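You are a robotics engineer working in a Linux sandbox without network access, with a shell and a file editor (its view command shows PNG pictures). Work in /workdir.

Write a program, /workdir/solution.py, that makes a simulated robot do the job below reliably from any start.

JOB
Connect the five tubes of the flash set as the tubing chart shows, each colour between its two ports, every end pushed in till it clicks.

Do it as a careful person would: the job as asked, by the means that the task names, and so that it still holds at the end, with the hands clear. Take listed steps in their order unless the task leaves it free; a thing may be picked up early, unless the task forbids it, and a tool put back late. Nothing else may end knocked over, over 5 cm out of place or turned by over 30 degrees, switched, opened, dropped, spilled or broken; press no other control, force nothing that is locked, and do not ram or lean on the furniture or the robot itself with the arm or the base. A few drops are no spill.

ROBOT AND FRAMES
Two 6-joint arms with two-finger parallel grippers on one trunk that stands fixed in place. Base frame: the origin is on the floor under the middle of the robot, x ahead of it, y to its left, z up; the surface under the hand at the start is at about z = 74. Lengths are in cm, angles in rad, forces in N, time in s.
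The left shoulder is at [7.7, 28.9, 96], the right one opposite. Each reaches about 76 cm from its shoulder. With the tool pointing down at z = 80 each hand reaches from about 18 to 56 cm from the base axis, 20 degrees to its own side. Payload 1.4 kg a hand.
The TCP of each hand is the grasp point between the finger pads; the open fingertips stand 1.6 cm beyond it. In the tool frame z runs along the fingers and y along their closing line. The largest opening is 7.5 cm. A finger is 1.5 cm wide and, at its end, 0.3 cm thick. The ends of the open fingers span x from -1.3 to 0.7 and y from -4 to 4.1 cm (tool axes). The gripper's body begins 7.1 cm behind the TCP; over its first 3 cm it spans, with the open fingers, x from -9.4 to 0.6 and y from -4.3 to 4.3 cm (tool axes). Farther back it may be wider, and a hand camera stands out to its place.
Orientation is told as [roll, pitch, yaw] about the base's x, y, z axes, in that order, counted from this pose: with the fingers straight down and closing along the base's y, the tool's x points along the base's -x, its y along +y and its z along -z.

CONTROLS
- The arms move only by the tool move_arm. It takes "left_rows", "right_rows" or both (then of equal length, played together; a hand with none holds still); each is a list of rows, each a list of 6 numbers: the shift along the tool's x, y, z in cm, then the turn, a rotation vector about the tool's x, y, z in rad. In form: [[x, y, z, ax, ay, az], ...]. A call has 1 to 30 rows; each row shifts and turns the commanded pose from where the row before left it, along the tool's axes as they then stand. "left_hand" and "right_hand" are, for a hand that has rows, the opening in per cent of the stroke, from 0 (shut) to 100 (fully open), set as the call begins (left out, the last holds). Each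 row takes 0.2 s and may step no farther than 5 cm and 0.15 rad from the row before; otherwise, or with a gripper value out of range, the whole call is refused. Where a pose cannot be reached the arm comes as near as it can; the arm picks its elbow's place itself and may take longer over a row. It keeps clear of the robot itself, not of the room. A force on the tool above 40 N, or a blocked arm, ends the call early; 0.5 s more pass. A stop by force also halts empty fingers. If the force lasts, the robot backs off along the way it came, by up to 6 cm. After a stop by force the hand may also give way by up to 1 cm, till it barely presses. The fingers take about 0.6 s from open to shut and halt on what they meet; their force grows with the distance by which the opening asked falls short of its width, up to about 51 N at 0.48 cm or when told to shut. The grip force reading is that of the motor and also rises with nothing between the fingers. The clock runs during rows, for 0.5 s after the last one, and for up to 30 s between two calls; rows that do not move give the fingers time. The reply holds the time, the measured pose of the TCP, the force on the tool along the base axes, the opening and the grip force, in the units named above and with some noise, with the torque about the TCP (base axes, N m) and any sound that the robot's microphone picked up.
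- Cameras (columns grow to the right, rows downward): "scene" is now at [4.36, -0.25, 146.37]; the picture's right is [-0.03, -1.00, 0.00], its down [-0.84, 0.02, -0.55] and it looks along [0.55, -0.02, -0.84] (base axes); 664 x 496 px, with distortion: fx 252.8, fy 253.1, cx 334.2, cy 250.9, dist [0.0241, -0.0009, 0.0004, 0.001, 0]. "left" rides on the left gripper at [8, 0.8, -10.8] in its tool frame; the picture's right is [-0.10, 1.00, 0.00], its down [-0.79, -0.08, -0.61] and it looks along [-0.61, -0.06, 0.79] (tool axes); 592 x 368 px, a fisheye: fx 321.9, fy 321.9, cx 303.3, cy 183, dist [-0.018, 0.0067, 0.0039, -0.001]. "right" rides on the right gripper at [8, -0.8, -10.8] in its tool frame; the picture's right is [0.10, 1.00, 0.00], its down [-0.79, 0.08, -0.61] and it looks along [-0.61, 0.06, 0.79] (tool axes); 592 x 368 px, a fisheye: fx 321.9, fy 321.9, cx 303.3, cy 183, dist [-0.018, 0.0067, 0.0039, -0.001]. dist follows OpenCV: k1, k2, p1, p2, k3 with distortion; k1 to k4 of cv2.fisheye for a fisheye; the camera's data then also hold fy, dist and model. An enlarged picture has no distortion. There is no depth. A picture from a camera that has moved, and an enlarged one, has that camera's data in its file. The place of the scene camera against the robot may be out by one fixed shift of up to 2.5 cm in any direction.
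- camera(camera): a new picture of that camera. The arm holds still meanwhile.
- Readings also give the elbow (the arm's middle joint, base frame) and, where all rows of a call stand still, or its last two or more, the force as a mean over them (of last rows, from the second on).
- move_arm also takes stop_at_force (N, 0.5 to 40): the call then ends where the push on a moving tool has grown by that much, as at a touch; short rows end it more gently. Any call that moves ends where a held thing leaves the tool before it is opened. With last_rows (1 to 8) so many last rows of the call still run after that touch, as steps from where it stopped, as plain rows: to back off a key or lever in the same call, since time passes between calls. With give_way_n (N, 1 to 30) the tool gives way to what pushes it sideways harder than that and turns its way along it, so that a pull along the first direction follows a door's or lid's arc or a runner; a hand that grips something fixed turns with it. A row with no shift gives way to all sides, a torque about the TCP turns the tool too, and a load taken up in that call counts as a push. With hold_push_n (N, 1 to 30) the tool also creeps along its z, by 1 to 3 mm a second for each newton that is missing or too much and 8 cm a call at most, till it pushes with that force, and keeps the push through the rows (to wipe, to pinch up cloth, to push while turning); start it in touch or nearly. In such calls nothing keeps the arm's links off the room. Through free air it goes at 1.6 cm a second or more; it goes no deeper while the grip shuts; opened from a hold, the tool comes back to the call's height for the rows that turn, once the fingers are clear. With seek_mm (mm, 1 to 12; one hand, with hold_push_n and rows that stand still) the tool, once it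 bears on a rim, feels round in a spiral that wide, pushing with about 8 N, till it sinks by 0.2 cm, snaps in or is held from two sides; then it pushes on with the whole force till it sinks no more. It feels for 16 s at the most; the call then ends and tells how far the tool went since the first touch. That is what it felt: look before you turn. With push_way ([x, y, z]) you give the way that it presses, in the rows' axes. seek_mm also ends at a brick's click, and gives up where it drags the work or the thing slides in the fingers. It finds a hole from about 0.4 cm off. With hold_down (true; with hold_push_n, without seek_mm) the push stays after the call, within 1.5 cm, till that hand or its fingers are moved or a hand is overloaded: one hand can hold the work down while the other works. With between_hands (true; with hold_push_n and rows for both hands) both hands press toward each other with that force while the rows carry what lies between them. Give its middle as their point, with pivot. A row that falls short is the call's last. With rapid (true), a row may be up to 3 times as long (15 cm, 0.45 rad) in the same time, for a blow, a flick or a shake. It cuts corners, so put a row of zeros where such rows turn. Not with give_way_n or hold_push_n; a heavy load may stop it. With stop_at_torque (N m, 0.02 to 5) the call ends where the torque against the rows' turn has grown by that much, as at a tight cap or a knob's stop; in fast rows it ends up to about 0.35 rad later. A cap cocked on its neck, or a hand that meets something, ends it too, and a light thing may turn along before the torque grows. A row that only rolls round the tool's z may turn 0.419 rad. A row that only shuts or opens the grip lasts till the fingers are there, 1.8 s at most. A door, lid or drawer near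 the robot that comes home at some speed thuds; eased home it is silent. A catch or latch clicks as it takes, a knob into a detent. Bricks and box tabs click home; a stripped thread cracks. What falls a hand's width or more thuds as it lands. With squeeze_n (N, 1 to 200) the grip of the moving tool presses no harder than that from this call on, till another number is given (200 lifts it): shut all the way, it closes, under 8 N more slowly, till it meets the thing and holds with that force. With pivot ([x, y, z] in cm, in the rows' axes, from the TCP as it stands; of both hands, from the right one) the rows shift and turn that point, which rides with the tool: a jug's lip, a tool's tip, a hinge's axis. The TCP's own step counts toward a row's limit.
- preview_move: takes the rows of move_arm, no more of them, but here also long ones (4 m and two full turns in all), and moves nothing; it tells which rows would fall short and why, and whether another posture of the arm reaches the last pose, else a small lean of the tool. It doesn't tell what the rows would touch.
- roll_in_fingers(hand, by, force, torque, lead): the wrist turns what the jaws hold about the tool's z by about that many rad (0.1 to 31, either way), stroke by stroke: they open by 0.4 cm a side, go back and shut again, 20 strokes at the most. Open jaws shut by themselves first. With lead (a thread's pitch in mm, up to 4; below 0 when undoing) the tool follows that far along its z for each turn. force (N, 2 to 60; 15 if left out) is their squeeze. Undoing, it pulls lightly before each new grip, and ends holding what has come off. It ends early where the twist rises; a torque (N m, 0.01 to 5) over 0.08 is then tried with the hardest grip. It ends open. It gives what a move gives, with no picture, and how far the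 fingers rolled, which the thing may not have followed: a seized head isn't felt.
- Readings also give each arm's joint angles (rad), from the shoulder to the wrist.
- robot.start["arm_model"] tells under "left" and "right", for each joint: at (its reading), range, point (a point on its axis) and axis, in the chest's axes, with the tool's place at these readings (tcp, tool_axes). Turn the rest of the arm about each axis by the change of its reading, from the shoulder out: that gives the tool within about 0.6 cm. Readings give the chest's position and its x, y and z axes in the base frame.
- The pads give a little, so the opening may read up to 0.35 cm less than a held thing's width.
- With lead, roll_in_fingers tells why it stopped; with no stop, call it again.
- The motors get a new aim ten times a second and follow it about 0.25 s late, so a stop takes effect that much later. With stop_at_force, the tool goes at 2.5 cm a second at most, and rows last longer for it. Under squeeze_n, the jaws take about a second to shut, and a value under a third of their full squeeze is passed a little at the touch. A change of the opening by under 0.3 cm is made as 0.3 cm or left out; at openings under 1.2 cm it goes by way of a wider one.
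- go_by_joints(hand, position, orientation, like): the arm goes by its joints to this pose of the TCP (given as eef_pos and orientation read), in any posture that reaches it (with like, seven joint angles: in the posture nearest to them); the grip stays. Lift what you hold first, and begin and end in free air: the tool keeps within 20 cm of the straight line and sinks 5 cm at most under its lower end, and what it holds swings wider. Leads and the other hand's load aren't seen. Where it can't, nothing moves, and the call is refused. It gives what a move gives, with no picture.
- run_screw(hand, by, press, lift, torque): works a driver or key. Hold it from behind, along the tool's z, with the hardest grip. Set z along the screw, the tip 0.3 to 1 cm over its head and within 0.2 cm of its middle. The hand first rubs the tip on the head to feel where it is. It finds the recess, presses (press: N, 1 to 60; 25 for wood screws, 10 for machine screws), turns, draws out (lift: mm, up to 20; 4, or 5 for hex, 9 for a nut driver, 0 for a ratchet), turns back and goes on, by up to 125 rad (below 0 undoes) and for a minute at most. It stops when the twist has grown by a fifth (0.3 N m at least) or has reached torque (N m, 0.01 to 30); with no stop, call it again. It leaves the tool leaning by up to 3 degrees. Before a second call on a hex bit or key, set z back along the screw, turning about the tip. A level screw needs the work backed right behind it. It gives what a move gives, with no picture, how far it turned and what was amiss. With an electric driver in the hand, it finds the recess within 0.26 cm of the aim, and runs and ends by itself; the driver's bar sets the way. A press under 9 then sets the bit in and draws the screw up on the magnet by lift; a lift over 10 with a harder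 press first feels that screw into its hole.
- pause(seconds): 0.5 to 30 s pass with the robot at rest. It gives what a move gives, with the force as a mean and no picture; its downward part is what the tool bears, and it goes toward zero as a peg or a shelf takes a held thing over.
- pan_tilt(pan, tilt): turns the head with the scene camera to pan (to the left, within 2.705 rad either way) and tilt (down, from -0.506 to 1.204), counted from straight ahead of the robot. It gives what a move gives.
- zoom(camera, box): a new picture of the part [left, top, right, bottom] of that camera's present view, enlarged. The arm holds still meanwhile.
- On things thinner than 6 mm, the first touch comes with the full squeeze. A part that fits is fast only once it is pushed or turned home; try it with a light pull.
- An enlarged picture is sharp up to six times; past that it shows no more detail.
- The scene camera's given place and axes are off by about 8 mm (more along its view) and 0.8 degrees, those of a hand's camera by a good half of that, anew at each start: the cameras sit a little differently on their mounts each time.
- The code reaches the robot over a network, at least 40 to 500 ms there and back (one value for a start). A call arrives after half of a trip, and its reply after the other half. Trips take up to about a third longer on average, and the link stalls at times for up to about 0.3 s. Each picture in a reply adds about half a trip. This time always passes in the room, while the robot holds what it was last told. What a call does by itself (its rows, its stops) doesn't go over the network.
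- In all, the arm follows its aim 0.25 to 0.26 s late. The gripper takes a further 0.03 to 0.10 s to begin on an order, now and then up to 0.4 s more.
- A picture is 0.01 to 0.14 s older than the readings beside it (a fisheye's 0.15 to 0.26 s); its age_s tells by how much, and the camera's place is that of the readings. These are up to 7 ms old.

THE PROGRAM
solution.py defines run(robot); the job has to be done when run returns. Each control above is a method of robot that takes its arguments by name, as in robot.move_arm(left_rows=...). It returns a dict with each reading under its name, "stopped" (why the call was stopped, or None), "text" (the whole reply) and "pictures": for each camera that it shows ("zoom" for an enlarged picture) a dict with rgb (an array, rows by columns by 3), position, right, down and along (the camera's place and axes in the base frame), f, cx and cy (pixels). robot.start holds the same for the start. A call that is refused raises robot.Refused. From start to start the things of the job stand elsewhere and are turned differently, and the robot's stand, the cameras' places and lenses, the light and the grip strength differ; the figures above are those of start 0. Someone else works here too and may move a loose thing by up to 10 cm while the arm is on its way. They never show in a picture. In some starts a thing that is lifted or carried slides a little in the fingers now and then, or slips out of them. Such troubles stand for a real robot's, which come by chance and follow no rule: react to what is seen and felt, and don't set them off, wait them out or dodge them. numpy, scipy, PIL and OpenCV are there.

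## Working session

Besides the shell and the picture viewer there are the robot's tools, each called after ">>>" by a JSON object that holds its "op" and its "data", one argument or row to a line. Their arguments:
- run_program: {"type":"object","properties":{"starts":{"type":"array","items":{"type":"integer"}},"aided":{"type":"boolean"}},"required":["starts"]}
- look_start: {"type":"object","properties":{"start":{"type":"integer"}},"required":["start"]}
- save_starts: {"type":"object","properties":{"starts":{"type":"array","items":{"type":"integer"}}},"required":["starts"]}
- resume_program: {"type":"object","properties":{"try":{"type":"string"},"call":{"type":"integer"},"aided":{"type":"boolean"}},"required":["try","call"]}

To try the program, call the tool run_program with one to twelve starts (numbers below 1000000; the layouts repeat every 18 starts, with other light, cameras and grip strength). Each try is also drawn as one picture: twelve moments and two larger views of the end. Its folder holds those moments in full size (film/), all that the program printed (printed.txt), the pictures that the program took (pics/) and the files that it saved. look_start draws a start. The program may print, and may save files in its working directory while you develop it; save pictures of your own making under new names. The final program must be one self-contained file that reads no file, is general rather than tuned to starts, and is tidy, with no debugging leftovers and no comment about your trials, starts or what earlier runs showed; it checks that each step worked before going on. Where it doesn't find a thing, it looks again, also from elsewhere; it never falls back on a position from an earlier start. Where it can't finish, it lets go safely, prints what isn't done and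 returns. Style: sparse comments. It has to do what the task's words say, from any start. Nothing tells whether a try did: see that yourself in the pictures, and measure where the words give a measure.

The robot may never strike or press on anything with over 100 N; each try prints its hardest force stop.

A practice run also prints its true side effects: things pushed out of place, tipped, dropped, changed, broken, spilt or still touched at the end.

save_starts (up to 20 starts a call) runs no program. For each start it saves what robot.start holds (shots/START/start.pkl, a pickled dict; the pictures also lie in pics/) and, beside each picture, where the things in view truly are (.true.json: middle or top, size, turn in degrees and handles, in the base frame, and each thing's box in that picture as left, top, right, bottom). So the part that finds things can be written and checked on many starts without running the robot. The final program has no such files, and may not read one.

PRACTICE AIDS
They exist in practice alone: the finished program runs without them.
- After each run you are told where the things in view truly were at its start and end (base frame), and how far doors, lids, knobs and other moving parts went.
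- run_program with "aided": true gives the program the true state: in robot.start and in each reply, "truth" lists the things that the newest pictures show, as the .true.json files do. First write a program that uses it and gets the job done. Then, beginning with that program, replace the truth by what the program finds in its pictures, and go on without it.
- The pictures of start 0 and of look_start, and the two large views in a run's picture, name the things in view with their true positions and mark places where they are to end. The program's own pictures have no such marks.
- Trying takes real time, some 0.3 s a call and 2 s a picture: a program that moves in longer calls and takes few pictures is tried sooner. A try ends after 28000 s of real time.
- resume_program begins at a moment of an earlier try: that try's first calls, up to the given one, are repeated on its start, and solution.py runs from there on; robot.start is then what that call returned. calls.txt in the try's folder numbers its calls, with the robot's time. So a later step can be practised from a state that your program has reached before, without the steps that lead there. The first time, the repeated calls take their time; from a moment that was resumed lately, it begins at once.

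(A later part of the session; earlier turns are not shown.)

```bash
cd /workdir && sed -n 900,1330p solution.py
```

```text
            yield from ((line[labels == k + 1].mean(), colour) for k in range(count))

    def undone(self):
        return [port for port in PORTS if self.filled.get(port, np.inf) > PROUD]


def plug_edges():
    """Spots on the edges that a plug shows from behind, their directions, and the normals of the faces there."""
    a = np.arange(7) * np.pi / 3
    corner = np.c_[0 * a, np.sin(a), np.cos(a)]
    face = unit(corner[:-1] + corner[1:])
    edges = []
    for k in range(6):
        for s in np.linspace(0.1, 0.9, 5):
            spot, way = (1 - s) * corner[k] + s * corner[k + 1], corner[k + 1] - corner[k]
            edges += [(0.75 * spot + 1.18 * X, way, face[k], face[k]), (0.75 * spot - 1.18 * X, way, face[k], -X),
                      (0.66 * spot - BODY * X, way, -X, -X)]
        edges += [(0.75 * corner[k] + u * X, X, face[k - 1], face[k]) for u in (-0.7, 0, 0.7)]
    for b in np.linspace(-1.9, 1.9, 12):
        out = vec(0, np.sin(b), np.cos(b))
        edges += [(r * out - u * X, np.cross(X, out), -X, -X) for u, r in ((BODY, 0.45), (2.22, 0.3))]
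    return [np.array(part) for part in zip(*edges)]


EDGES = plug_edges()


def edge_strengths(view, blurs):
    light = cv2.GaussianBlur(np.log(view.rgb.astype(np.float32) + 12), (0, 0), 1.3)
    gx, gy = cv2.Sobel(light, -1, 1, 0), cv2.Sobel(light, -1, 0, 1)
    tensor = np.dstack([(gx * gx).sum(2), (gx * gy).sum(2), (gy * gy).sum(2)])
    power = tensor[..., :1] + tensor[..., 2:]
    return [cv2.GaussianBlur(tensor / (power + 4 * np.median(power) + 1e-6), (0, 0), blur) for blur in blurs]


def fit_held(view, centre, axes):
    """The middle and the axis of a plug seen from close behind, near the given pose, and how well they fit."""
    points, ways, *faces = EDGES
    rear = centre - BODY * axes[:, 0]
    shifts = np.array([unit(rear - view.t), axes[:, 1], axes[:, 2]])

    def place(x):
        R = axes @ Rotation.from_euler("xyz", x[:, 3:]).as_matrix()
        return rear + x[:, :3] @ shifts + BODY * R[:, :, 0], R

    def score(image, x):
        middle, R = place(x)
        spots = middle[:, None] + points @ R.transpose(0, 2, 1)
        uv = view.project(spots)
        dx, dy = unit(view.project(spots + 0.01 * ways @ R.transpose(0, 2, 1)) - uv).transpose(2, 0, 1)
        xx, xy, yy = np.nan_to_num(sample(image, uv)).transpose(2, 0, 1)
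        along = ((xx - yy) * (dy * dy - dx * dx) - 4 * xy * dx * dy) / (xx + yy + 0.5)
        eye = (view.t - middle)[:, None] @ R - points
        return (along * (np.maximum(*[(eye * face).sum(-1) for face in faces]) > 0)).sum(1) / 100

    coarse, medium, fine = [partial(score, image) for image in edge_strengths(view, (9, 4, 1.8))]
    spread, fits = vec(0.4, 0.05, 0.22, 0.2, 0.08, 0.03), []
    outline = climb(coarse, np.zeros(6), spread, 6, 300)[0]
    for pitch in np.linspace(-0.2, 0.25, 6):
        x = climb(medium, np.r_[outline[:4], pitch, 0], spread * (1, 0.5, 0.3, 0.3, 0.4, 0.5), 5, 120)[0]
        fits.append(climb(fine, x, 0.15 * spread, 5, 100))
    x, value = max(fits, key=lambda fit: fit[1])
    middle, R = place(x[None])
    return middle[0], R[0, :, 0], value


# ---- choosing the next step ----

TILT, STEEP, BEHIND, OPEN, LOW = 0.7, 0.2, 0.3, 2.3, 1.8
LINKS, LEFTMOST, STEP_COST = 20, 30, 3.0
AHEAD = np.eye(6)[0]


def hand_points():
    """Points on the shut hand in the tool's frame, and the way that each goes as the fingers open."""
    levels = [-7.1, -5.4, -4.8, -3.8, -2.1, -0.9, 0.3, 1.6]
    fronts, thicknesses = [-9.5, -9.5, -7.6, -5.6, -3.6, -2.3, -1.0, -0.1], [2.3, 2.3, 1.9, 1.4, 0.9, 0.7, 0.5, 0.3]
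    slices = []
    for z in np.linspace(levels[0], levels[-1], 12):
        front, thickness = np.interp(z, levels, fronts), np.interp(z, levels, thicknesses)
        slices.append(grid(np.linspace(front, TIP[0], 2 - int(0.7 * front)), [-thickness, thickness], [z]))
    fingers = np.vstack(slices)
    housing = np.vstack([grid(np.linspace(-9.5, 0.6, 4), np.linspace(-4.3, 4.3, 3), [-7.1, -10.1]),
                         grid(np.linspace(3.5, 10, 3), [-2.6, 2.6], [-10.6, -13.6])])
    return np.vstack([fingers, housing]), np.vstack([np.sign(fingers) * Y, 0 * housing])


HAND, OPENING = hand_points()


def pose_at(spots, z, yaw, tilt, lean=0.0):
    return stack(np.real(spots), np.imag(spots), z, wrap(yaw), tilt, lean)


def port_pose(port, back=0.0):
    return vec(-BODY - BEHIND - back, PORTS[port], PORT_Z - 0.5, 0, TILT, 0)


def width_at(behind):
    return np.where(behind < BODY, 2 * RADIUS, 0.5)


def at_front(spots):
    return (spots.imag < MODULES[0][0] + 0.4) & (spots.imag > MODULES[-1][1] + 0.4)


def route(starts, ends):
    """Poses from start to end that keep off the set's front on the way."""
    paths = np.linspace(starts, ends, 12, axis=-2)
    paths[..., 1:-1, 0] = np.minimum(paths[..., 1:-1, 0], -5.5)
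    return paths


def drag(shapes, behind, paths, anchored, gripped=True):
    """Where tubes slide, step by step, as a point behind the first plug of each is carried along its path.

    A tube is a chain of links with springy, sticky joints, and rubs on the bench."""
    behind = np.broadcast_to(behind, len(shapes))[:, None]
    link = np.abs(np.diff(shapes)).mean(1, keepdims=True)
    arc = link * np.arange(LINKS + 1)
    lever = np.clip(np.c_[arc, behind][:, :, None] - arc[:, None, :-1], 0, link[:, None])
    lever = lever[:, :-1] - lever[:, -1:]
    held = np.arange(LINKS) == np.clip(behind // link, 0, LINKS - 1)
    clamp = 1e4 * held * gripped + 1e4 * anchored * np.eye(LINKS)[-1]
    weight, stiff = link * np.r_[12, np.ones(LINKS - 1), 12], np.r_[100, np.ones(LINKS - 3), 100]
    spring, joints = 1140 * stiff / link, np.diff(np.eye(LINKS), axis=0)
    angles = first = before = np.unwrap(np.angle(np.diff(shapes)))
    course = [shapes]
    for pose in paths.transpose(1, 0, 2)[1:]:
        aim = first + held * (pose[:, 3:4] - paths[:, 0, 3:4])
        before, angles = angles, 1.5 * angles - 0.5 * before
        for _ in range(3):
            ways = towards(angles)
            slip = flat(pose)[:, None] + np.einsum("bij,bj->bi", lever, ways) - course[-1]
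            rub = weight / (np.abs(slip) + 0.003) + 300 * anchored * np.eye(LINKS + 1)[-1]
            bend = np.diff(angles - before)
            stick = 68 * stiff / (np.abs(bend) + 0.004)
            curve = ((lever.transpose(0, 2, 1) * rub[:, None]) @ lever * np.cos(angles[:, None] - angles[:, :, None])
                     + (joints.T * (stick + spring)[:, None]) @ joints + clamp[:, None] * np.eye(LINKS))
            slope = ((np.einsum("bi,bij->bj", rub * slip, lever) / ways).imag + clamp * (angles - aim)
                     + (stick * bend + spring * np.diff(angles)) @ joints)
            angles = angles - np.clip(np.linalg.solve(curve, slope[..., None])[..., 0], -0.4, 0.4)
        course.append(flat(pose)[:, None] + np.einsum("bij,bj->bi", lever, towards(angles)))
    return np.array(course)


def released(shapes, anchored):
    """The shapes that tubes spring back to when the hand lets go."""
    far_ends = np.repeat(pose_at(shapes[:, -1:], 0, 0, 0), 5, 1)
    return drag(shapes[:, ::-1], 0, far_ends, False, anchored)[-1, :, ::-1]


def burial(colour, spots):
    """How badly a tube would be caught under this colour's finished arc: worst where that lies low, and at the set."""
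    left, right = [PORTS[port] for port in CHART[colour]]
    radius = (left - right) / 2
    legs = (LENGTHS[colour] - np.pi * radius) / 2 + 1
    on_arc = np.abs(np.hypot(np.minimum(spots.real + legs, 0), spots.imag - right - radius) - radius) < 1.3
    return (on_arc * (1.5 + 10 * ramp(spots.real, -8, -14)**2 + 4 * ramp(spots.real, -3.5, -2))).max()


@dataclass
class Step:
    """The hand takes a tube so far behind a plug's middle, where it heads towards yaw, and follows the path."""
    cost: float
    kind: str
    arm: Arm
    colour: str
    port: str
    behind: float
    yaw: float
    path: np.ndarray
    guessed: bool = False  # the plug has not been seen yet


class Planner:
    """Knows the room that the hands have, and picks the next step."""

    def __init__(self, arms, edges):
        self.arms, self.edges = arms, edges
        self.layout, self.tries, self.misses = None, Counter(), []
        self.random = np.random.default_rng(0)

    def inside(self, spots):
        """How far spots are from the bench's edges."""
        return np.min([spots.real - self.edges[0], spots.imag - self.edges[1], LEFTMOST - spots.imag], 0)

    def room(self, poses, gap, bulk=0.9):
        """The least distance from the set, the plugs in it and what stands near, as the hand comes down to a pose."""
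        p, R = frame(poses)
        x, y, z = np.moveaxis(p[..., None] + R @ (HAND + gap / 2 * OPENING).T, -2, 0)
        beside = np.maximum(y - MODULES[0][0], MODULES[-1][1] - y)
        housing = np.maximum(np.maximum(-x, z - SET_TOP), beside)
        nook = np.minimum(np.minimum(beside, 27 - y), np.maximum(10 - x, 16 - y))
        apart = np.minimum(housing, np.maximum(2.5 - x, nook) + 2 * (z > 12))
        over = np.minimum(x + 4.5, 0)**2 + np.maximum(z - PORT_Z, 0)**2
        for port in self.layout.filled:
            apart = np.minimum(apart, np.sqrt(over + (y - PORTS[port])**2) - bulk)
        return apart.min(-1)

    def fits(self, arm, poses, gap):
        return arm.reaches(poses) & arm.reaches(raised(poses, CLEAR), 0.04) & (self.room(poses, gap) > 0.35)

    def lifted(self, arm, paths, heights=(4.5, 6.5, 9)):
        """Each path at the lowest height that the hand can follow it at, and whether there is one."""
        paths, left = paths.copy(), np.abs(paths[:, -1, 3] - paths[:, 0, 3]) < 2.2
        found = np.zeros(len(paths), bool)
        for z in heights:
            if left.any():
                paths[left, :, 2] = z
                inner = paths[left, 1:-1]
                found[left] = (arm.reaches(inner, 0.03) & (self.room(inner, 1.4) > 0.5)).all(1)
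                left &= ~found
        return paths, found

    def serving(self, port):
        """The arms that can push a plug into this port, each with a small cost for how far it has to stretch."""
        return [(arm, 0.02 * abs(PORTS[port] - arm.side * 30 + arm.rig.calibration.x[1])) for arm in self.arms
                if arm.reaches(port_pose(port, -1.2)) and arm.reaches(raised(port_pose(port), CLEAR), 0.04)]

    def seatings(self):
        """Pushes on plugs that are in their ports but not home; one in doubt gets a single push."""
        for colour, ports in CHART.items():
            for port in ports:
                out = self.layout.filled.get(port, 0)
                if out > PROUD / 2 and self.tries["seat", port] < (3 if out > PROUD else 1):
                    for arm, stretch in self.serving(port):
                        cost = stretch + (-999 if out > 0.35 else 999)
                        yield Step(cost, "seat", arm, colour, port, BEHIND, 0, port_pose(port, out)[None])

    def urgency(self, tube, unfinished):
        """A tube waits for those that lie on it. One that is begun, near the edge or wholly under the ports
        goes first, then one that will bury few others."""
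        below = sum(burial(tube.colour, other.spots) for other in unfinished if other is not tube)
        above = {colour for _, colour in tube.covers} & {other.colour for other in unfinished}
        ends = tube.spots[[0, -1]]
        at_edge = ramp(self.inside(ends).min(), 3.5, 1.5)
        under_ports = (ramp(ends.real, -4, -2.5) * at_front(ends)).min()
        return (15 if tube.anchored else 16 * under_ports - below) + 25 * at_edge - 40 * len(above)

    def attempt(self, step):
        """What counts as trying the same thing again."""
        if step.kind in ("connect", "seat"):
            return step.kind, step.port
        return "move", step.colour, any(port in self.layout.filled for port in CHART[step.colour])

    def choose(self):
        unfinished = [tube for tube in self.layout.tubes if tube.from_loose_ends()]
        best = min(self.seatings(), key=lambda step: step.cost, default=None)
        for tube in sorted(unfinished, key=lambda tube: -self.urgency(tube, unfinished)):
            urgency = 2 * self.urgency(tube, unfinished)
            step = Options(self, tube).best(best.cost + urgency if best else np.inf)
            if step:
                step.cost -= urgency
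                best = step
        if best:
            self.tries[self.attempt(best)] += 1
        return best


class End:
    """A tube as seen from a loose end, with the port for that end first."""

    def __init__(self, tube, ports, at_edge):
        self.tube, self.ports, self.plug = tube, ports, tube.ends[0]
        self.length = np.abs(np.diff(tube.spots)).sum()
        self.shape = self.spots(np.linspace(0, self.length, LINKS + 1))
        self.hanging = not self.plug and at_edge
        self.guessed = not self.plug and not at_edge and self.length > LENGTHS[tube.colour] - 4
        if self.guessed:
            self.plug = Plug(self.shape[0], np.angle(self.shape[0] - self.shape[1]), 0)

    def spots(self, behind):
        return np.interp(behind, np.linspace(0, self.length, len(self.tube.spots)), self.tube.spots)

    def slack(self, behind, paths):
        """How much longer the tube is than the straight way from the hand to the far plug, if that is in its port."""
        boot = upright(self.shape[-1] - BOOT, PORT_Z)
        return self.length - BOOT - behind[:, None] - np.linalg.norm(paths[..., :3] - boot, axis=-1)

    def holds(self, on_plug, reach):
        """Places to take the tube by: how far behind the plug's middle, the spots, and the headings there."""
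        behind = np.arange(BOOT + 1, min(reach, self.length - (11 if self.tube.anchored else 3)))
        spots, yaws = self.spots(behind), np.angle(self.spots(behind - 0.8) - self.spots(behind + 0.8))
        if not self.plug:
            return behind, spots, yaws
        on_plug = np.array(on_plug, float)
        return np.r_[on_plug, behind], np.r_[self.plug.at(-on_plug), spots], np.r_[0 * on_plug + self.plug.yaw, yaws]


class Options:
    """Weighs what can be done with one tube, by its own cost and by how it leaves the tube lying."""

    def __init__(self, planner, tube):
        self.planner, self.colour, self.anchored = planner, tube.colour, tube.anchored
        others = {other.colour: other for other in planner.layout.tubes if other is not tube}
        self.others = cKDTree(upright(np.concatenate([[99], *[other.outline() for other in others.values()]]), 0))
        self.covers = np.full((1, 17), 99j)
        for spot, colour in tube.covers:
            line = others[colour].spots
            around = np.abs(line - spot).argmin() + np.arange(-16, 17, 2)
            self.covers = np.vstack([self.covers, line.take(around, mode="clip")])
        self.ends = []
        for side in tube.from_loose_ends():
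            left = side.ends[1] == CHART[self.colour][1] if self.anchored else side.spots[0].imag > side.spots[-1].imag
            self.ends.append(End(side, CHART[self.colour][::1 if left else -1], planner.inside(side.spots[0]) < 1.5))
        self.dithering = 1.5 * planner.tries["move", self.colour, self.anchored]

    def taken(self, spots, within=0.45):
        """How surely each spot lies on another tube."""
        return ramp(self.others.query(upright(spots, 0))[0], within, 0.15)

    def crowding(self, spots, yaws, behind, within=0.45):
        """The cost of other tubes under the fingers or, worse, between them, and of having missed there before."""
        lengthwise, sideways = np.linspace(-0.8, 0.8, 5)[:, None], vec(0.1, 0.45, 0.8)
        half, ways = width_at(behind)[..., None, None] / 2, towards(yaws)[:, None, None]
        cost = 4.0 * (np.abs(spots[:, None] - np.array(self.planner.misses)) < 2.5).sum(1)
        for strip in (half + sideways, -half - sideways, 0.25 * (sideways - 0.45)):
            share = self.taken(spots[:, None, None] + ways * (lengthwise + 1j * strip), within).max(2).mean(1)
            cost += 10 * share + 22 * share**3
        return cost

    def snagging(self, shapes, behind, starts, ends):
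        """The cost of lifting a tube that lies on this one with its plug, or of doubling back round one."""
        nosed = np.c_[shapes[:, 0] + BODY * towards(np.angle(shapes[:, 0] - shapes[:, 1])), shapes]
        apart = np.abs(nosed[..., None, None] - self.covers).min(1)
        crossings = self.covers[np.arange(len(self.covers)), apart.argmin(-1)]
        out, back = starts[:, None] - crossings, np.reshape(ends, (-1, 1)) - crossings
        lifting = ramp(np.abs(out), 3.6, 2.4) * (np.reshape(behind, (-1, 1)) < BODY)
        doubling = ramp((back * towards(-np.angle(out))).real, -1, -15)
        return (ramp(apart.min(-1), 1.8, 1.2) * (0.5 + 12 * lifting + 8 * doubling)).sum(1)

    def hazard(self, course, paths):
        """The cost of coming near the bench's edges, of running into the set or other tubes, and of sharp bends."""
        doubt = 0.05 + 0.1 * (self.covers[:, 8].real < -11).any()
        inside = self.planner.inside(course) - np.minimum(doubt * np.abs(course - course[0]), 2.5)
        short = np.maximum(np.r_[4.5, np.full(LINKS - 1, 2), 4.5] - inside, 0).max(2)
        jam = np.clip(course.real + 1, 0, None) * at_front(course)
        bends = np.abs(np.diff(np.unwrap(np.angle(np.diff(course)))))
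        kink = (bends - np.maximum(bends[0].max(-1, keepdims=True), 0.42)).clip(0).max((0, 2))
        slides = np.diff(course, axis=0) * towards(-np.angle(np.gradient(course[1:], axis=2)))
        slides *= ramp(np.abs(course - flat(paths).T[..., None])[1:], 4, 9)
        sweeps = np.abs(slides.imag)
        rams = 2 * np.maximum(slides.real[..., [0, -1]] * (-1, 1), 0)
        sweeps[..., [0, -1]] = 2 * sweeps[..., [0, -1]] + rams
        rubbing = 0.3 * (sweeps * self.taken(course[1:], 1.1)).sum((0, 2)) + 0.1 * rams.sum((0, 2))
        return 0.4 * (short.max(0)**2 + short[-1]**2) + 1.2 * jam.max((0, 2)) + 25 * kink + rubbing

    @staticmethod
    def turn_left(shapes, ports, anchored):
        """How far the first plug has to be turned to point at its port, with the tube in a plain arc."""
        angles = np.unwrap(np.angle(np.diff(shapes)))
        if anchored:
            return np.abs(angles[:, -1] - angles[:, 0] - np.pi * np.sign(PORTS[ports[0]] - PORTS[ports[1]]))
        return np.abs(wrap(angles[:, 0] + np.pi))

    def sequel(self, shapes, ports):
        """The cost of what becomes of the rest of the tube as its first end is connected."""
        starts = pose_at(shapes[:, 0], 0, np.angle(shapes[:, 0] - shapes[:, 1]), TILT)
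        home = np.broadcast_to(port_pose(ports[0], -BEHIND), (len(shapes), 1, 6))
        paths = np.hstack([route(starts, home[:, 0] - 4 * AHEAD), home - 2 * AHEAD, home])
        course = drag(shapes, 0, paths, False)
        return self.hazard(course, paths) + self.outlook(course[-1, :, ::-1], ports[::-1], True)

    def outlook(self, shapes, ports, anchored):
        """The likely cost of finishing the tube from these shapes, with or without moving it first."""
        offset = shapes.imag.mean(1) - (PORTS[ports[0]] + PORTS[ports[1]]) / 2
        later = STEP_COST * (2 - anchored) + 4 + self.dithering + 0.15 * np.abs(offset)
        sides, costs = [(shapes, ports), (shapes[:, ::-1], ports[::-1])][:2 - anchored], []
        for side, (port, other) in sides:
            spots, yaws = side[:, 0], np.angle(side[:, 0] - side[:, 1])
            turn = self.turn_left(side, (port, other), anchored)
            trouble = (0.5 * self.crowding(spots, yaws, np.array(BEHIND), 1.0)
                       + self.snagging(side, BEHIND, spots, complex(-5, PORTS[port])))
            leading = 1 if anchored else 0.2 + 0.7 * ramp(offset * np.sign(PORTS[other] - PORTS[port]), -10, 10)
            later = later + leading * (0.7 * trouble + turn + 16 * ramp(spots.real, -5, -0.7))
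            near = pose_at(spots[:, None] + vec(0.6, 0, 0), 0, yaws[:, None] + vec(0, -0.22, 0.22), TILT)
            shares = [self.planner.fits(arm, near, OPEN).mean(1) for arm, _ in self.planner.serving(port)]
            fits = np.max([0 * turn, *shares], 0)
            costs.append(trouble + 9 * (1 - fits)**2 + 99 * (fits == 0) + 40 * ramp(turn, 1.9, 2.5))
        for (side, its_ports), cost in zip(sides, costs):
            worth = cost < later
            if worth.any() and not anchored:
                cost[worth] += self.sequel(side[worth], its_ports)
            later = np.minimum(later, cost)
        return later

    def aftermath(self, end, behind, paths):
        """The cost of dragging the tube along each path and leaving it there; more if nothing is gained."""
        shapes = np.tile(end.shape, (len(paths), 1))
        course = drag(shapes, behind, paths, self.anchored)
        course[-1] = released(course[-1], self.anchored)
        before, *after = self.outlook(np.vstack([end.shape, course[-1]]), end.ports, self.anchored)
        slack = end.slack(behind, paths)
        tugging = self.anchored * (np.minimum(slack[:, :1], 2.5) - slack).max(1).clip(0)
        return (self.hazard(course, paths) + self.snagging(shapes, behind, *flat(paths[:, [0, -1]]).T)
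                + 40 * tugging + after + 8 * ramp(after - before, -5, 0))

    def connections(self, end):
        if not end.plug:
            return
        port, shape = end.ports[0], end.shape[None]
        behind, spots, yaws = end.holds((0, BEHIND, 0.7), 0)
        costs = (self.crowding(spots, yaws, behind) + vec(2, 0, 0.4) + 3 * (1 - end.plug.score)
                 + self.snagging(shape, behind, spots, complex(-5, PORTS[port]))
                 + 45 * ramp(self.turn_left(shape, end.ports, self.anchored), 2.2, 3.0)
                 + (0 if self.anchored else self.sequel(shape, end.ports)))
        starts = pose_at(spots, 0, yaws, TILT)
        for arm, stretch in self.planner.serving(port):
            paths, found = self.planner.lifted(arm, route(starts, port_pose(port, 4)))
            for k in np.flatnonzero(found & self.planner.fits(arm, starts, OPEN)):
                yield Step(costs[k] + stretch, "connect", arm, self.colour, port, behind[k], yaws[k], paths[k])

    def grasps(self, arm, end, count):
        """A random draw of ways to take the tube steeply from above, the good ones more often."""
        behind, spots, yaws = end.holds((-0.4, BEHIND, 0.8), end.length / 2 + 8 * self.anchored)
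        costs = self.crowding(spots, yaws, behind) + 1.5 * (behind > BODY) + 9 * (self.planner.inside(spots) < 1.3)
        k, flip, leaning = grid(range(len(behind)), [0, 1], [0, 1]).astype(int).T
        hand_yaws = yaws[k] + np.pi * flip
        poses = pose_at(spots[k], 0, hand_yaws, STEEP, -0.2 * leaning * np.sign(np.sin(hand_yaws)))
        fits = np.where(behind[k] < BODY, *[self.planner.fits(arm, poses, gap) for gap in (OPEN, 1.5)])
        fits[1::2] &= ~fits[::2]
        costs = costs[k] + 0.4 * leaning
        odds = fits * np.exp(-costs / 3) / (1 + 2 * np.maximum(behind[k] - 1, 0)**0.5)
        draw = self.planner.random.choice(len(k), count, p=odds / odds.sum()) if fits.any() else []
        return costs[draw], behind[k][draw], yaws[k][draw], poses[draw]

    def moves(self, end):
        """The best of many random moves. A tube kinks where it is held, so only a plug is carried far."""
        random = self.planner.random
        for arm in self.planner.arms:
```

```bash
cd /workdir && sed -n 1330,1730p solution.py
```

```text
        for arm in self.planner.arms:
            costs, behind, yaws, starts = self.grasps(arm, end, 600)
            spots, n, by_tube = flat(starts), len(starts), behind > BODY
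            near = random.uniform(2.5, np.where(by_tube, 9, 14)) * towards(random.uniform(-np.pi, np.pi, n))
            far = random.uniform(-14, -6, n) + 1j * (spots.imag + random.normal(0, 25, n)) - spots
            shifts = np.where(by_tube | (random.random(n) < 0.4), near, far)
            twists = random.normal(0, np.where(by_tube, 0.25, 0.7))
            ends = pose_at(spots + shifts, 0, starts[:, 3] + twists, STEEP)
            sideways = np.abs((shifts * towards(-yaws)).imag)
            costs = (STEP_COST + costs + 0.02 * np.abs(shifts) + 0.4 * np.abs(twists)
                     + by_tube * (0.15 * np.abs(shifts) + 0.1 * sideways**2 + 2 * np.abs(twists)))
            keep = (self.planner.inside(flat(ends)) > 3) & (ends[:, 0] < -3) & (np.abs(shifts) > 2.5)
            keep = np.flatnonzero(keep & self.planner.fits(arm, ends, OPEN))
            paths, found = self.planner.lifted(arm, route(starts[keep], ends[keep]))
            low, clear = self.planner.lifted(arm, paths, [LOW])
            track = np.linspace(spots[keep], flat(ends[keep]), 40).T
            in_the_way = self.taken(track, 1.6) * (np.abs(track - track[:, :1]) > 1)
            clear &= ~(in_the_way * ((track.real > -10) | ~by_tube[keep, None])).any(1)
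            paths[clear] = low[clear]
            costs[keep] += 3 * (by_tube[keep] & ~clear)
            keep, paths = keep[found | clear], paths[found | clear]
            if len(keep):
                costs = costs[keep] + self.aftermath(end, behind[keep], paths)
                k = costs.argmin()
                yield Step(costs[k], "move", arm, self.colour, end.ports[0], behind[keep][k], yaws[keep][k], paths[k])

    def rakes(self, end):
        """Strokes of the shut fingers that draw the tube away from the set's front."""
        behind, spots, yaws = end.holds((), end.length / 2 + 8 * self.anchored)
        k, side, stop = grid(np.flatnonzero(spots.real > -3.2), [-1, 1], [-3, -4.5, -6]).T
        k = k.astype(int)
        starts = stack(np.minimum(spots.real[k] + 1.1, -0.45), spots.imag[k], 0, side * np.pi / 2, 0.1, -side * 0.4)
        paths = np.linspace(starts, np.c_[stop, starts[:, 1:]], 6, axis=1)
        for arm in self.planner.arms if len(k) else []:
            fits = ((self.planner.room(paths, 0, 1.5) > 0.1) & arm.reaches(paths)).all(1)
            fits &= arm.reaches(raised(starts, CLEAR)) & (stop < starts[:, 0] - 2)
            if fits.any():
                i, strokes = k[fits], paths[fits]
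                dragged = strokes - (strokes[:, :1] - pose_at(spots[i, None], 0, 0, 0)) * AHEAD
                costs = (STEP_COST + 1.5 + 3 * np.maximum(spots.real[i] + 1.5, 0)
                         + 8 * self.taken(flat(dragged), 1.0).max(1) + self.aftermath(end, behind[i], dragged))
                j = costs.argmin()
                yield Step(costs[j], "rake", arm, self.colour, end.ports[0], behind[i][j], yaws[i][j], strokes[j])

    def hauls(self, end):
        """Lifts an end that hangs over the edge back onto the bench, and lays the tube down in a quarter circle."""
        planner, random, unseen = self.planner, self.planner.random, max(LENGTHS[self.colour] - end.length, 0)
        for arm in planner.arms:
            costs, behind, yaws, starts = self.grasps(arm, end, 1500)
            n, free, radius = len(starts), behind + unseen, (end.length - behind - BOOT) * 2 / np.pi
            side = random.choice([-1, 1], n)
            headings = side * random.uniform(1.1, 1.5, n)
            tops = random.uniform(-11, -5, n) + 1j * (starts[:, 1] + side * random.uniform(0, 9, n))
            tops = pose_at(tops, free * random.uniform(0.6, 1.0, n), starts[:, 3] + wrap(headings - yaws), STEEP)
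            ends = end.shape[-1] - BOOT + radius * (1j * side - 0.85) if self.anchored else flat(tops)
            ends, lifts = pose_at(ends, LOW, tops[:, 3], STEEP), (starts + tops) / 2
            paths = np.linspace([raised(starts, LOW), lifts, tops], [lifts, tops, ends], 4, False).transpose(2, 1, 0, 3)
            paths = np.hstack([paths.reshape(n, 12, 6), ends[:, None]])
            fits = (arm.reaches(paths, 0.03) & (planner.room(paths, 1.5) > 0.35)).all(1)
            fits &= planner.fits(arm, ends, OPEN) & (np.abs(tops - starts)[:, 3] < 2.2)
            if self.anchored:
                fits &= end.slack(behind, paths)[:, 2:].min(1) > 2
            plugs, drawn = flat(ends) + free * towards(headings), np.hypot(planner.inside(flat(tops)), tops[:, 2])
            costs = (costs + 0.4 * behind + 2 * np.maximum(free + 4 - drawn, 0)
                     + np.maximum(6 - planner.inside(plugs), 0)**2 + 2 * np.maximum(plugs.real + 4, 0)
                     + 0.2 * np.abs(plugs.imag - PORTS[end.ports[0]])
                     + 15 * self.anchored * (side * (PORTS[end.ports[0]] - PORTS[end.ports[1]]) < 0))
            if fits.any():
                k = np.where(fits, costs, np.inf).argmin()
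                yield Step(costs[k], "move", arm, self.colour, end.ports[0], behind[k], yaws[k], paths[k])

    def best(self, limit):
        """The cheapest step that costs less than the limit; what was tried before costs more."""
        hanging = [end for end in self.ends if end.hanging]
        offers = [(0, self.connections), (STEP_COST, self.moves), (STEP_COST + 1.5, self.rakes)]
        best = None
        for least, offer in [(0, self.hauls)] if hanging else offers:
            for end in hanging or self.ends:
                for step in offer(end) if least < limit else []:
                    step.guessed = end.guessed and step.behind < BODY
                    step.cost += 1.5 * self.planner.tries[self.planner.attempt(step)] + 2 * step.guessed
                    if step.cost < limit:
                        best, limit = step, step.cost
        return best


# ---- doing the steps ----

FRONT_VIEW = [100, 30, 510, 300]
SETBACKS = (Halted, ValueError, IndexError)  # a fit to a poor picture fails with the latter two


class Job:
    HEAD_AIMS = [(0.0, 1.0), (0.3, 0.95), (-0.3, 0.95), (0.0, 0.8)]
    LOOKS = [(14, -11, 9, 0, 0.6), (10, -10, 9, 0, 0.2), (22, -8, 6, 0, 0.7), (20, -8, 6, -0.8, 0.6),
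             (8, -7, 5, 0, 0.7), (-4, -8, 6, -0.5, 0.5), (2, -9, 6, 0.6, 0.5)]
    PORT_AIMS = [(0, -0.05), (0, -0.24), (-0.17, -0.1), (0.17, -0.1), (0, 0.14)]

    def __init__(self, robot):
        self.rig = Rig(robot)
        self.scene = View(robot.start["pictures"]["scene"])
        self.head_aims = list(self.HEAD_AIMS)
        self.scene_pose, self.planner, self.filled = None, None, {}

    def overview(self):
        boxes = [self.scene.box(grid([27, 60], [y - 22, y + 22], [BENCH_Z])) for y in (40, 0, -40)]
        return [View(self.rig.zoom("scene", box)) for box in boxes]

    def look_elsewhere(self):
        """Turns the head to an aim that it has not had yet."""
        if not self.head_aims:
            raise Halted("nothing more can be seen to do")
        pan, tilt = self.head_aims.pop(0)
        self.rig.call("pan_tilt", pan=pan, tilt=tilt)
        before, self.scene = self.scene, View(self.rig.call("camera", camera="scene")["pictures"]["scene"])
        if self.scene_pose:
            (R, t), back = self.scene_pose, rot(-self.rig.calibration.x[3] * Z)
            prior = self.scene.at(back @ self.scene.R @ before.R.T @ back.T @ R, t + back @ (self.scene.t - before.t))
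            views = [view.at(prior.R, prior.t) for view in self.overview()]
            self.scene_pose = fit_front(views, prior, (0.3, 0.015), (1.0, 0.5, 0.3, 0.15, 0.1))[:2]

    def find_set(self):
        for arm in self.rig.arms:
            arm.park()
        while not (found := locate_set(views := self.overview())):
            self.look_elsewhere()
        origin, yaw, *self.scene_pose = found
        self.rig.calibration = Calibration({a.hand: a.chain for a in self.rig.arms}, origin, yaw)
        plan = Plan([v.at(*self.scene_pose) for v in views], (-30, -90), (0, 30))
        self.planner = Planner(self.rig.arms, plan.bench_edges())

    def calibrate(self, arm):
        """Looks at the set's front from several poses to learn where the hand truly is."""
        calibration, views, readings = self.rig.calibration, [], []
        for y, x, z, yaw, tilt in self.LOOKS:
            pose = vec(x, np.clip(arm.side * y - calibration.x[1], -54, -3), z, arm.side * yaw, tilt, 0)
            if not arm.reaches(pose) or z < CLEAR and not calibration.sightings_of(arm.hand):
                continue
            if views:
                arm.move(pose, rest=2)
            else:
                arm.reach_out(pose, STROKE)
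            views.append(arm.look(FRONT_VIEW))
            readings.append(arm.reading())
            self.sight(arm, views[-1], readings[-1], 3.0 if calibration.sightings_of(arm.hand) else 6.0)
        if len(calibration.sightings_of(arm.hand)) < 3:
            raise Halted(f"the {arm.hand} hand's camera does not see the ports")
        shift = find_fingertips(views, arm.sense("finger_gap"))
        if np.linalg.norm(arm.shift + shift) > 2:
            raise Halted(f"the {arm.hand} hand's camera does not see the fingertips")
        arm.shift = arm.shift + shift
        calibration.sightings = [s for s in calibration.sightings if s[0] != arm.hand]
        for view, reading in zip(views, readings):
            self.sight(arm, view.at(*arm.mount()), reading, 3.0)

    def sight(self, arm, view, reading, reach):
        """Adds what a hand's picture shows of the set's front to the calibration."""
        p, R = self.rig.calibration.true_pose(arm.hand, *reading)
        R, t, information, count = sight_front(view.at(R @ view.R, p + R @ view.t), reach, (reach / 3, 0.05))
        if count > 40:
            self.rig.calibration.add(arm.hand, reading, (view.R, view.t), R, t, information)

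    def tip_error(self, arm):
        """How far the fingertips are seen to be from where the calibration puts them."""
        view = arm.look(FRONT_VIEW)
        prior = arm.in_set(view)
        R, t, information, count = fit_front([prior], prior, (0.35, 0.03))
        if count < 40:
            return np.zeros(3)
        self.rig.calibration.add(arm.hand, arm.reading(), arm.mount(), R, t, information)
        return t + R @ view.R.T @ (TIP - view.t) - arm.tip()

    def survey(self):
        plan = Plan([v.at(*self.scene_pose) for v in self.overview()], (-22, -78), (10, 36))
        self.planner.layout = layout = Layout(plan, self.planner.edges, self.filled)
        self.filled = dict(layout.filled)

    def look_again(self, arm, step):
        """The shift and turn of the place to be taken from where it was, as the hand's camera sees it."""
        (p, R), spot, way = arm.frame(), flat(step.path[0]), towards(step.yaw)
        view = arm.in_set(arm.look_at(R.T @ (upright(spot, RADIUS) - p), 5))
        plan = Plan([view], step.path[0, :2] - 6, step.path[0, :2] + 6)
        if step.behind < BODY:
            plug = Plug(spot + step.behind * way, step.yaw)
            if step.guessed:
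                plug = (plan.plugs(step.colour, np.abs(plan.x + 1j * plan.y - spot) < 4) or [plug])[0]

            def likeness(poses):
                return plan.likeness(step.colour, poses) - 0.3 * ramp(np.abs(flat(poses) - plug.centre), 0.6, 1.2)

            pose, score = climb(likeness, [plug.centre.real, plug.centre.imag, plug.yaw], (0.5, 0.5, 0.1), 7, 300)
            shift, turn = flat(pose) - step.behind * towards(pose[2]) - spot, wrap(pose[2] - step.yaw)
        else:
            sideways = np.linspace(-0.9, 0.9, 19)
            spots = upright(spot + way * (np.linspace(-1, 1, 9) + 1j * sideways[:, None]), 0.25)
            shows = plan.read(plan.tubes[step.colour], on_level(plan.eye, spots, RADIUS)).mean(1)
            shows = ndimage.uniform_filter1d(shows, 5)
            shift, turn, score = 1j * way * sideways[(shows - 0.1 * np.abs(sideways)).argmax()], 0, shows.max()
        if score < 0.45 + 0.25 * step.guessed or abs(shift) > 1.5 + 2.5 * step.guessed or abs(turn) > 0.8:
            raise Halted(f"the {step.colour} tube is not where it was")
        return pose_at(shift, 0, turn, 0)

    def close_on(self, arm, step):
        gap = arm.grip(0)
        if not -0.42 < gap - width_at(step.behind) < 0.2:
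            raise Halted(f"the fingers did not close on the {step.colour} tube")

    def take(self, step):
        """Grips the tube and lifts it to the height of its path."""
        arm, pose, gap = step.arm, raised(step.path[0], 0), width_at(step.behind) + 1
        hover = np.r_[pose[:2], 6, pose[3], min(pose[4], 0.45), pose[5]]
        arm.reach_out(hover if self.planner.fits(arm, hover, gap) else raised(pose, CLEAR), gap)
        pose = pose + self.look_again(arm, step)
        if self.planner.room(pose, gap) < 0.1 or not arm.reaches(pose, 0.02):
            raise Halted("there is no room for the hand")
        arm.move(raised(pose, 5), raised(pose, 2.1), step=2, rest=1)
        arm.settle(0.1, 2)
        height = arm.touch_down()
        if height > 0.95:
            raise Halted("the fingers landed on something")
        if arm.sense("mean force")[2] > 9:
            arm.nudge(0.12 * Z)
        self.close_on(arm, step)
        return raised(pose, step.path[0, 2])

    def carry(self, arm, poses):
        gap = arm.sense("finger_gap")
        arm.move(*poses, step=2.5, turn=0.12, rest=2)
        if arm.sense("finger_gap") < min(0.6 * gap, gap - 0.08):
            raise Halted("the tube slipped out")

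    def put_down(self, arm, gap):
        arm.nudge((0.5 - arm.tip()[2]) * Z, step=0.4, rest=1)
        arm.grip(gap + 0.3)

    def move(self, step):
        self.carry(step.arm, [self.take(step), *step.path[1:], raised(step.path[-1], LOW)])
        self.put_down(step.arm, width_at(step.behind) + 1)

    def rake(self, step):
        arm, start, end = step.arm, step.path[0], step.path[-1]
        arm.reach_out(raised(start, CLEAR) - AHEAD, 0)
        arm.move(raised(start, 2.1) - 0.3 * AHEAD, step=1.5, rest=1)
        arm.goal = raised(start, 2.1)
        arm.settle(0.1, 2)
        arm.goal = raised(end, arm.touch_down())
        arm.nudge((end[0] - start[0]) * X + 0.08 * Z, step=0.6, rest=1)

    def held(self, arm, step):
        """The nose and the axis of the plug between the fingers, in the hand's frame."""
        axes = attitude(0, TILT).T
        centre = TIP + axes @ vec(step.behind, 0, 0.55)
        view = arm.look_at(centre, 2.2)
        for guess in (0, 0.4, -0.35):
            middle, axis, score = fit_held(view, centre + guess * axes[:, 2], axes)
            if score > 0.33:
                return middle + NOSE * axis, axis
        if self.planner.tries[self.planner.attempt(step)] < 3:
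            raise Halted("the plug does not show well between the fingers")
        return centre + NOSE * axes[:, 0], axes[:, 0]

    def connect(self, step):
        arm, port, planner = step.arm, step.port, self.planner
        ready = port_pose(port, 4)
        self.carry(arm, [self.take(step), *step.path[1:], ready])
        for dy, dz in self.PORT_AIMS:
            nose, axis = self.held(arm, step)
            level = attitude(0, TILT) @ axis
            tilt = TILT - np.arcsin(level[2])
            pose = vec(0, 0, 0, -np.angle(flat(level)), np.clip(tilt, 0.6, 0.92), 0)
            pose[:3] = vec(-0.5, PORTS[port] + dy, PORT_Z + dz) - attitude(*pose[3:]) @ (nose - TIP)
            error = np.r_[self.tip_error(arm), 0, 0, 0]
            pose -= error
            home = pose + 1.4 * AHEAD
            if abs(tilt - pose[4]) > 0.06 or planner.room(home, 1.3) < 0 or not arm.reaches(home, 0.02):
                raise Halted("the plug sits askew in the fingers")
            arm.move(pose - 0.7 * AHEAD, pose, step=0.8, rest=1)
            arm.settle(0.06)
            entered = self.push(arm, nose, 0.5, 20)
            if self.rig.clicked():
                self.filled[port] = 2 * PROUD
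                arm.grip(OPEN)
                return self.press_home(step, [port_pose(port) - error])
            self.carry(arm, [pose - AHEAD, ready])
            if entered:
                break
        raise Halted(f"the {step.colour} plug did not click into {port}")

    def seat(self, step):
        step.arm.reach_out(raised(step.path[0], 7) - 2 * AHEAD, OPEN)
        pose = step.path[0] - np.r_[self.tip_error(step.arm), 0, 0, 0]
        self.press_home(step, [raised(pose, 5), pose])

    def press_home(self, step, approach):
        """Takes a fresh, square hold of the plug in the port and presses: one held askew can click short of home."""
        arm = step.arm
        arm.move(*approach, step=1.2, rest=1)
        arm.settle(0.08)
        self.close_on(arm, step)
        nose = TIP + attitude(0, TILT).T @ vec(BEHIND + NOSE, 0, 0.5)
        self.push(arm, nose, 0, 20 if self.filled[step.port] > 0.35 else 14)
        self.filled[step.port] = 0.0
        arm.grip(2.6)

    def push(self, arm, nose, clearance, most):
        """Pushes the held plug ahead, ever harder till it clicks, and eases off. False if it stays on the rim."""
        (p, R), lag, start = arm.aim, arm.aim[0] - arm.reading()[0], arm.tip()[0]
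        ahead = heading(self.rig.calibration.x[3])

        def lean(force, dip=0.0):
            point, turned = p + R @ nose + (arm.tip()[0] - start - 0.025 * force + 0.15) * ahead, rot(-dip * Y) @ R
            arm.press((point - turned @ nose, turned), nose, force * ahead)

        self.rig.sounds.clear()
        arm.drive([(p + (clearance + 0.1) * ahead, R)], step=0.3, rest=1)
        depths = []
        for force, dip in [(2, 0), (5, 0), (8, 0), (11, 0), (13.5, 0), (16, 0), (18, 0), (18, 0.06), (20, 0.06)]:
            if force > most or dip and not clearance:
                break
            lean(force, dip)
            depths.append(arm.tip()[0] - start - clearance)
            if self.rig.clicked():
                lean(force, dip)
                break
            if clearance and force == 8 and depths[-1] - depths[0] < 0.27 and depths[-1] < 0.45:
                arm.drive([(p + clearance * ahead, R)], step=1.0, rest=1)
                return False
        lean(6)
        arm.drive([(arm.reading()[0] + lag, R)], step=0.8, rest=1)
        return True

    def let_go(self, arm):
        """Lays down whatever the hand holds, unless it is in a port, and opens."""
        if arm.goal is None or not arm.shut:
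            return
        pose = arm.pose()
        in_port = pose[0] > -1.9 and abs(pose[2] - PORT_Z + 0.5) < 0.6 and abs(pose[3]) < 0.3
        if pose[2] > 1.0 and arm.sense("finger_gap") > 0.08 and not in_port:
            clear = np.r_[min(pose[0], -6.5), pose[1:4], min(pose[4], TILT), pose[5]]
            arm.move(clear, raised(clear, 1.8), step=1, rest=1)
            self.put_down(arm, OPEN)
        else:
            arm.grip(arm.sense("finger_gap") + 1.3)

    def withdraw(self, arm):
        """Frees the hand and parks it."""
        for _ in range(4):
            try:
                self.let_go(arm)
                return arm.park()
            except Halted:
                with suppress(Halted):
                    arm.grip(OPEN)
                    arm.nudge(2 * Z - X, step=1, rest=1)
        raise Halted(f"the {arm.hand} arm is caught")

    def perform(self, action, arm, *arguments):
        """Whether the action went through; the arm is parked in either case."""
        try:
            action(*arguments)
            return True
        except SETBACKS:
            return False
        finally:
            self.withdraw(arm)

    def work(self):
        self.find_set()
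        for arm in self.rig.arms:
            if not any(self.perform(self.calibrate, arm, arm) for _ in range(3)):
                raise Halted(f"the {arm.hand} hand could not be located")
        for _ in range(60):
            step = None
            with suppress(*SETBACKS):
                self.survey()
                step = self.planner.choose()
                if step is None and not self.planner.layout.undone():
                    return
            if step is None:
                self.look_elsewhere()
            else:
                done = self.perform(getattr(self, step.kind), step.arm, step)
                self.planner.misses = [] if done else [*self.planner.misses, flat(step.path[0])]
        self.survey()

    def run(self):
        try:
            self.work()
        except SETBACKS as reason:
            print(f"Stopped: {reason}.")
        layout = self.planner and self.planner.layout
        undone = layout.undone() if layout else list(PORTS)
        print(f"Not done, no plug is home in: {', '.join(undone)}." if undone else "All five tubes are connected.")


def run(robot):
    Job(robot).run()
```

```bash
cd /workdir && cat harness.py && cat build.py && grep -v -E "move_arm$|zoom$" runs/030_start74999/calls.txt | head -n 20; head -n 5 runs/030_start74999/calls.txt; ls runs/030_start74999/pics | tail -n 8; ls runs | tail -n 45; cat t53.py
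```

```text
import sys; sys.path.insert(0,'/workdir'); from dev import run
"""joins the parts into one file: build.py out"""
import re,sys
HEAD='''"""Connects the five tubes of the flash set as its tubing chart shows.

The head camera finds the set and the tubes; each hand's camera, looking at the ports, shows where that hand truly is.
Then, one step at a time and with a fresh look after each, a plug is pushed in till it clicks, or a tube is first
moved to where a hand can take its plug.
"""
from collections import Counter
from contextlib import suppress
from dataclasses import dataclass
from functools import partial

import cv2
import numpy as np
from scipy import ndimage
from scipy.optimize import least_squares
from scipy.sparse import coo_matrix, csgraph
from scipy.spatial import cKDTree
from scipy.spatial.transform import Rotation
'''
parts=[]
for f,title in(('core.py',None),('scene.py','the bench as the cameras show it'),('plan.py','choosing the next step'),('job.py','doing the steps')):
    L=[l for l in open(f).read().split('\n') if not l.endswith('# DBG') and not re.match(r'(from \S+ )?import ',l)]
    parts.append((f'# ---- {title} ----\n\n' if title else '')+'\n'.join(L).strip('\n')+'\n')
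s=HEAD+'\n'+'\n\n'.join(parts)+'\n\ndef run(robot):\n    Job(robot).run()\n'
open(sys.argv[1],'w').write(s)
1 5.1 s move_arm
2 9.3 s move_arm
3 9.6 s zoom
4 10.1 s zoom
5 10.5 s zoom
744_zoom.json
744_zoom.png
777_zoom.json
777_zoom.png
778_zoom.json
778_zoom.png
779_zoom.json
779_zoom.png
026_start136
026_start141
026_start178
027_start112
027_start115
027_start128
027_start139
027_start142
027_start144
027_start155
027_start159
027_start161
027_start163
027_start168
027_start172
028_start10005
028_start1008
028_start11014
028_start12023
028_start2018
028_start3009
028_start4001
028_start5012
028_start6020
028_start7011
028_start8022
028_start9014
029_start155
029_start163
029_start2018
029_start3009
029_start7011
029_start8022
030_start108090
030_start119136
030_start130172
030_start141194
030_start19819
030_start30856
030_start41892
030_start52927
030_start63964
030_start74999
030_start86035
030_start97059
"""plug proudness per survey from a plain run's pics: t53.py RUN"""
import sys,glob,json
from plan import *
def pics(run):
    out=[]
    for f in sorted(glob.glob(run+'/pics/*_zoom.json')):
        d=json.load(open(f));d['n']=f.split('/')[-1][:3];d['file']=f[:-4]+'png';out.append(d)
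    return out
def view(d):
    d=dict(d,rgb=cv2.imread(d['file'])[...,::-1].copy());return View(d)
def surveys(run):
    P=[d for d in pics(run) if d['position'][2]>130]
    G=[P[i:i+3] for i in range(0,len(P),3)]
    o,yaw,R,t=locate_set([view(d) for d in G[0]])
    for g in G[1:]: yield g[0]['n'],[view(d).at(R,t) for d in g]
if __name__=='__main__':
  for a in sys.argv[1:]:
    run=glob.glob(f'/workdir/runs/{a}*')[0]
    for n,vs in surveys(run):
        plan=Plan(vs,(-22,-78),(10,36));row=[]
        for colour,ports in CHART.items():
            for port in ports:
                (x,y,yaw),score=climb(partial(plan.likeness,colour,z=PORT_Z),[-BODY-0.1,PORTS[port],0],(0.35,0.1,0.05),6,200)
                row.append(f"{0.06-BODY-x:5.2f}|{score*100:2.0f}" if score>0.45 and abs(y-PORTS[port])<0.45 else ' '*8)
        print(n,*row)
```

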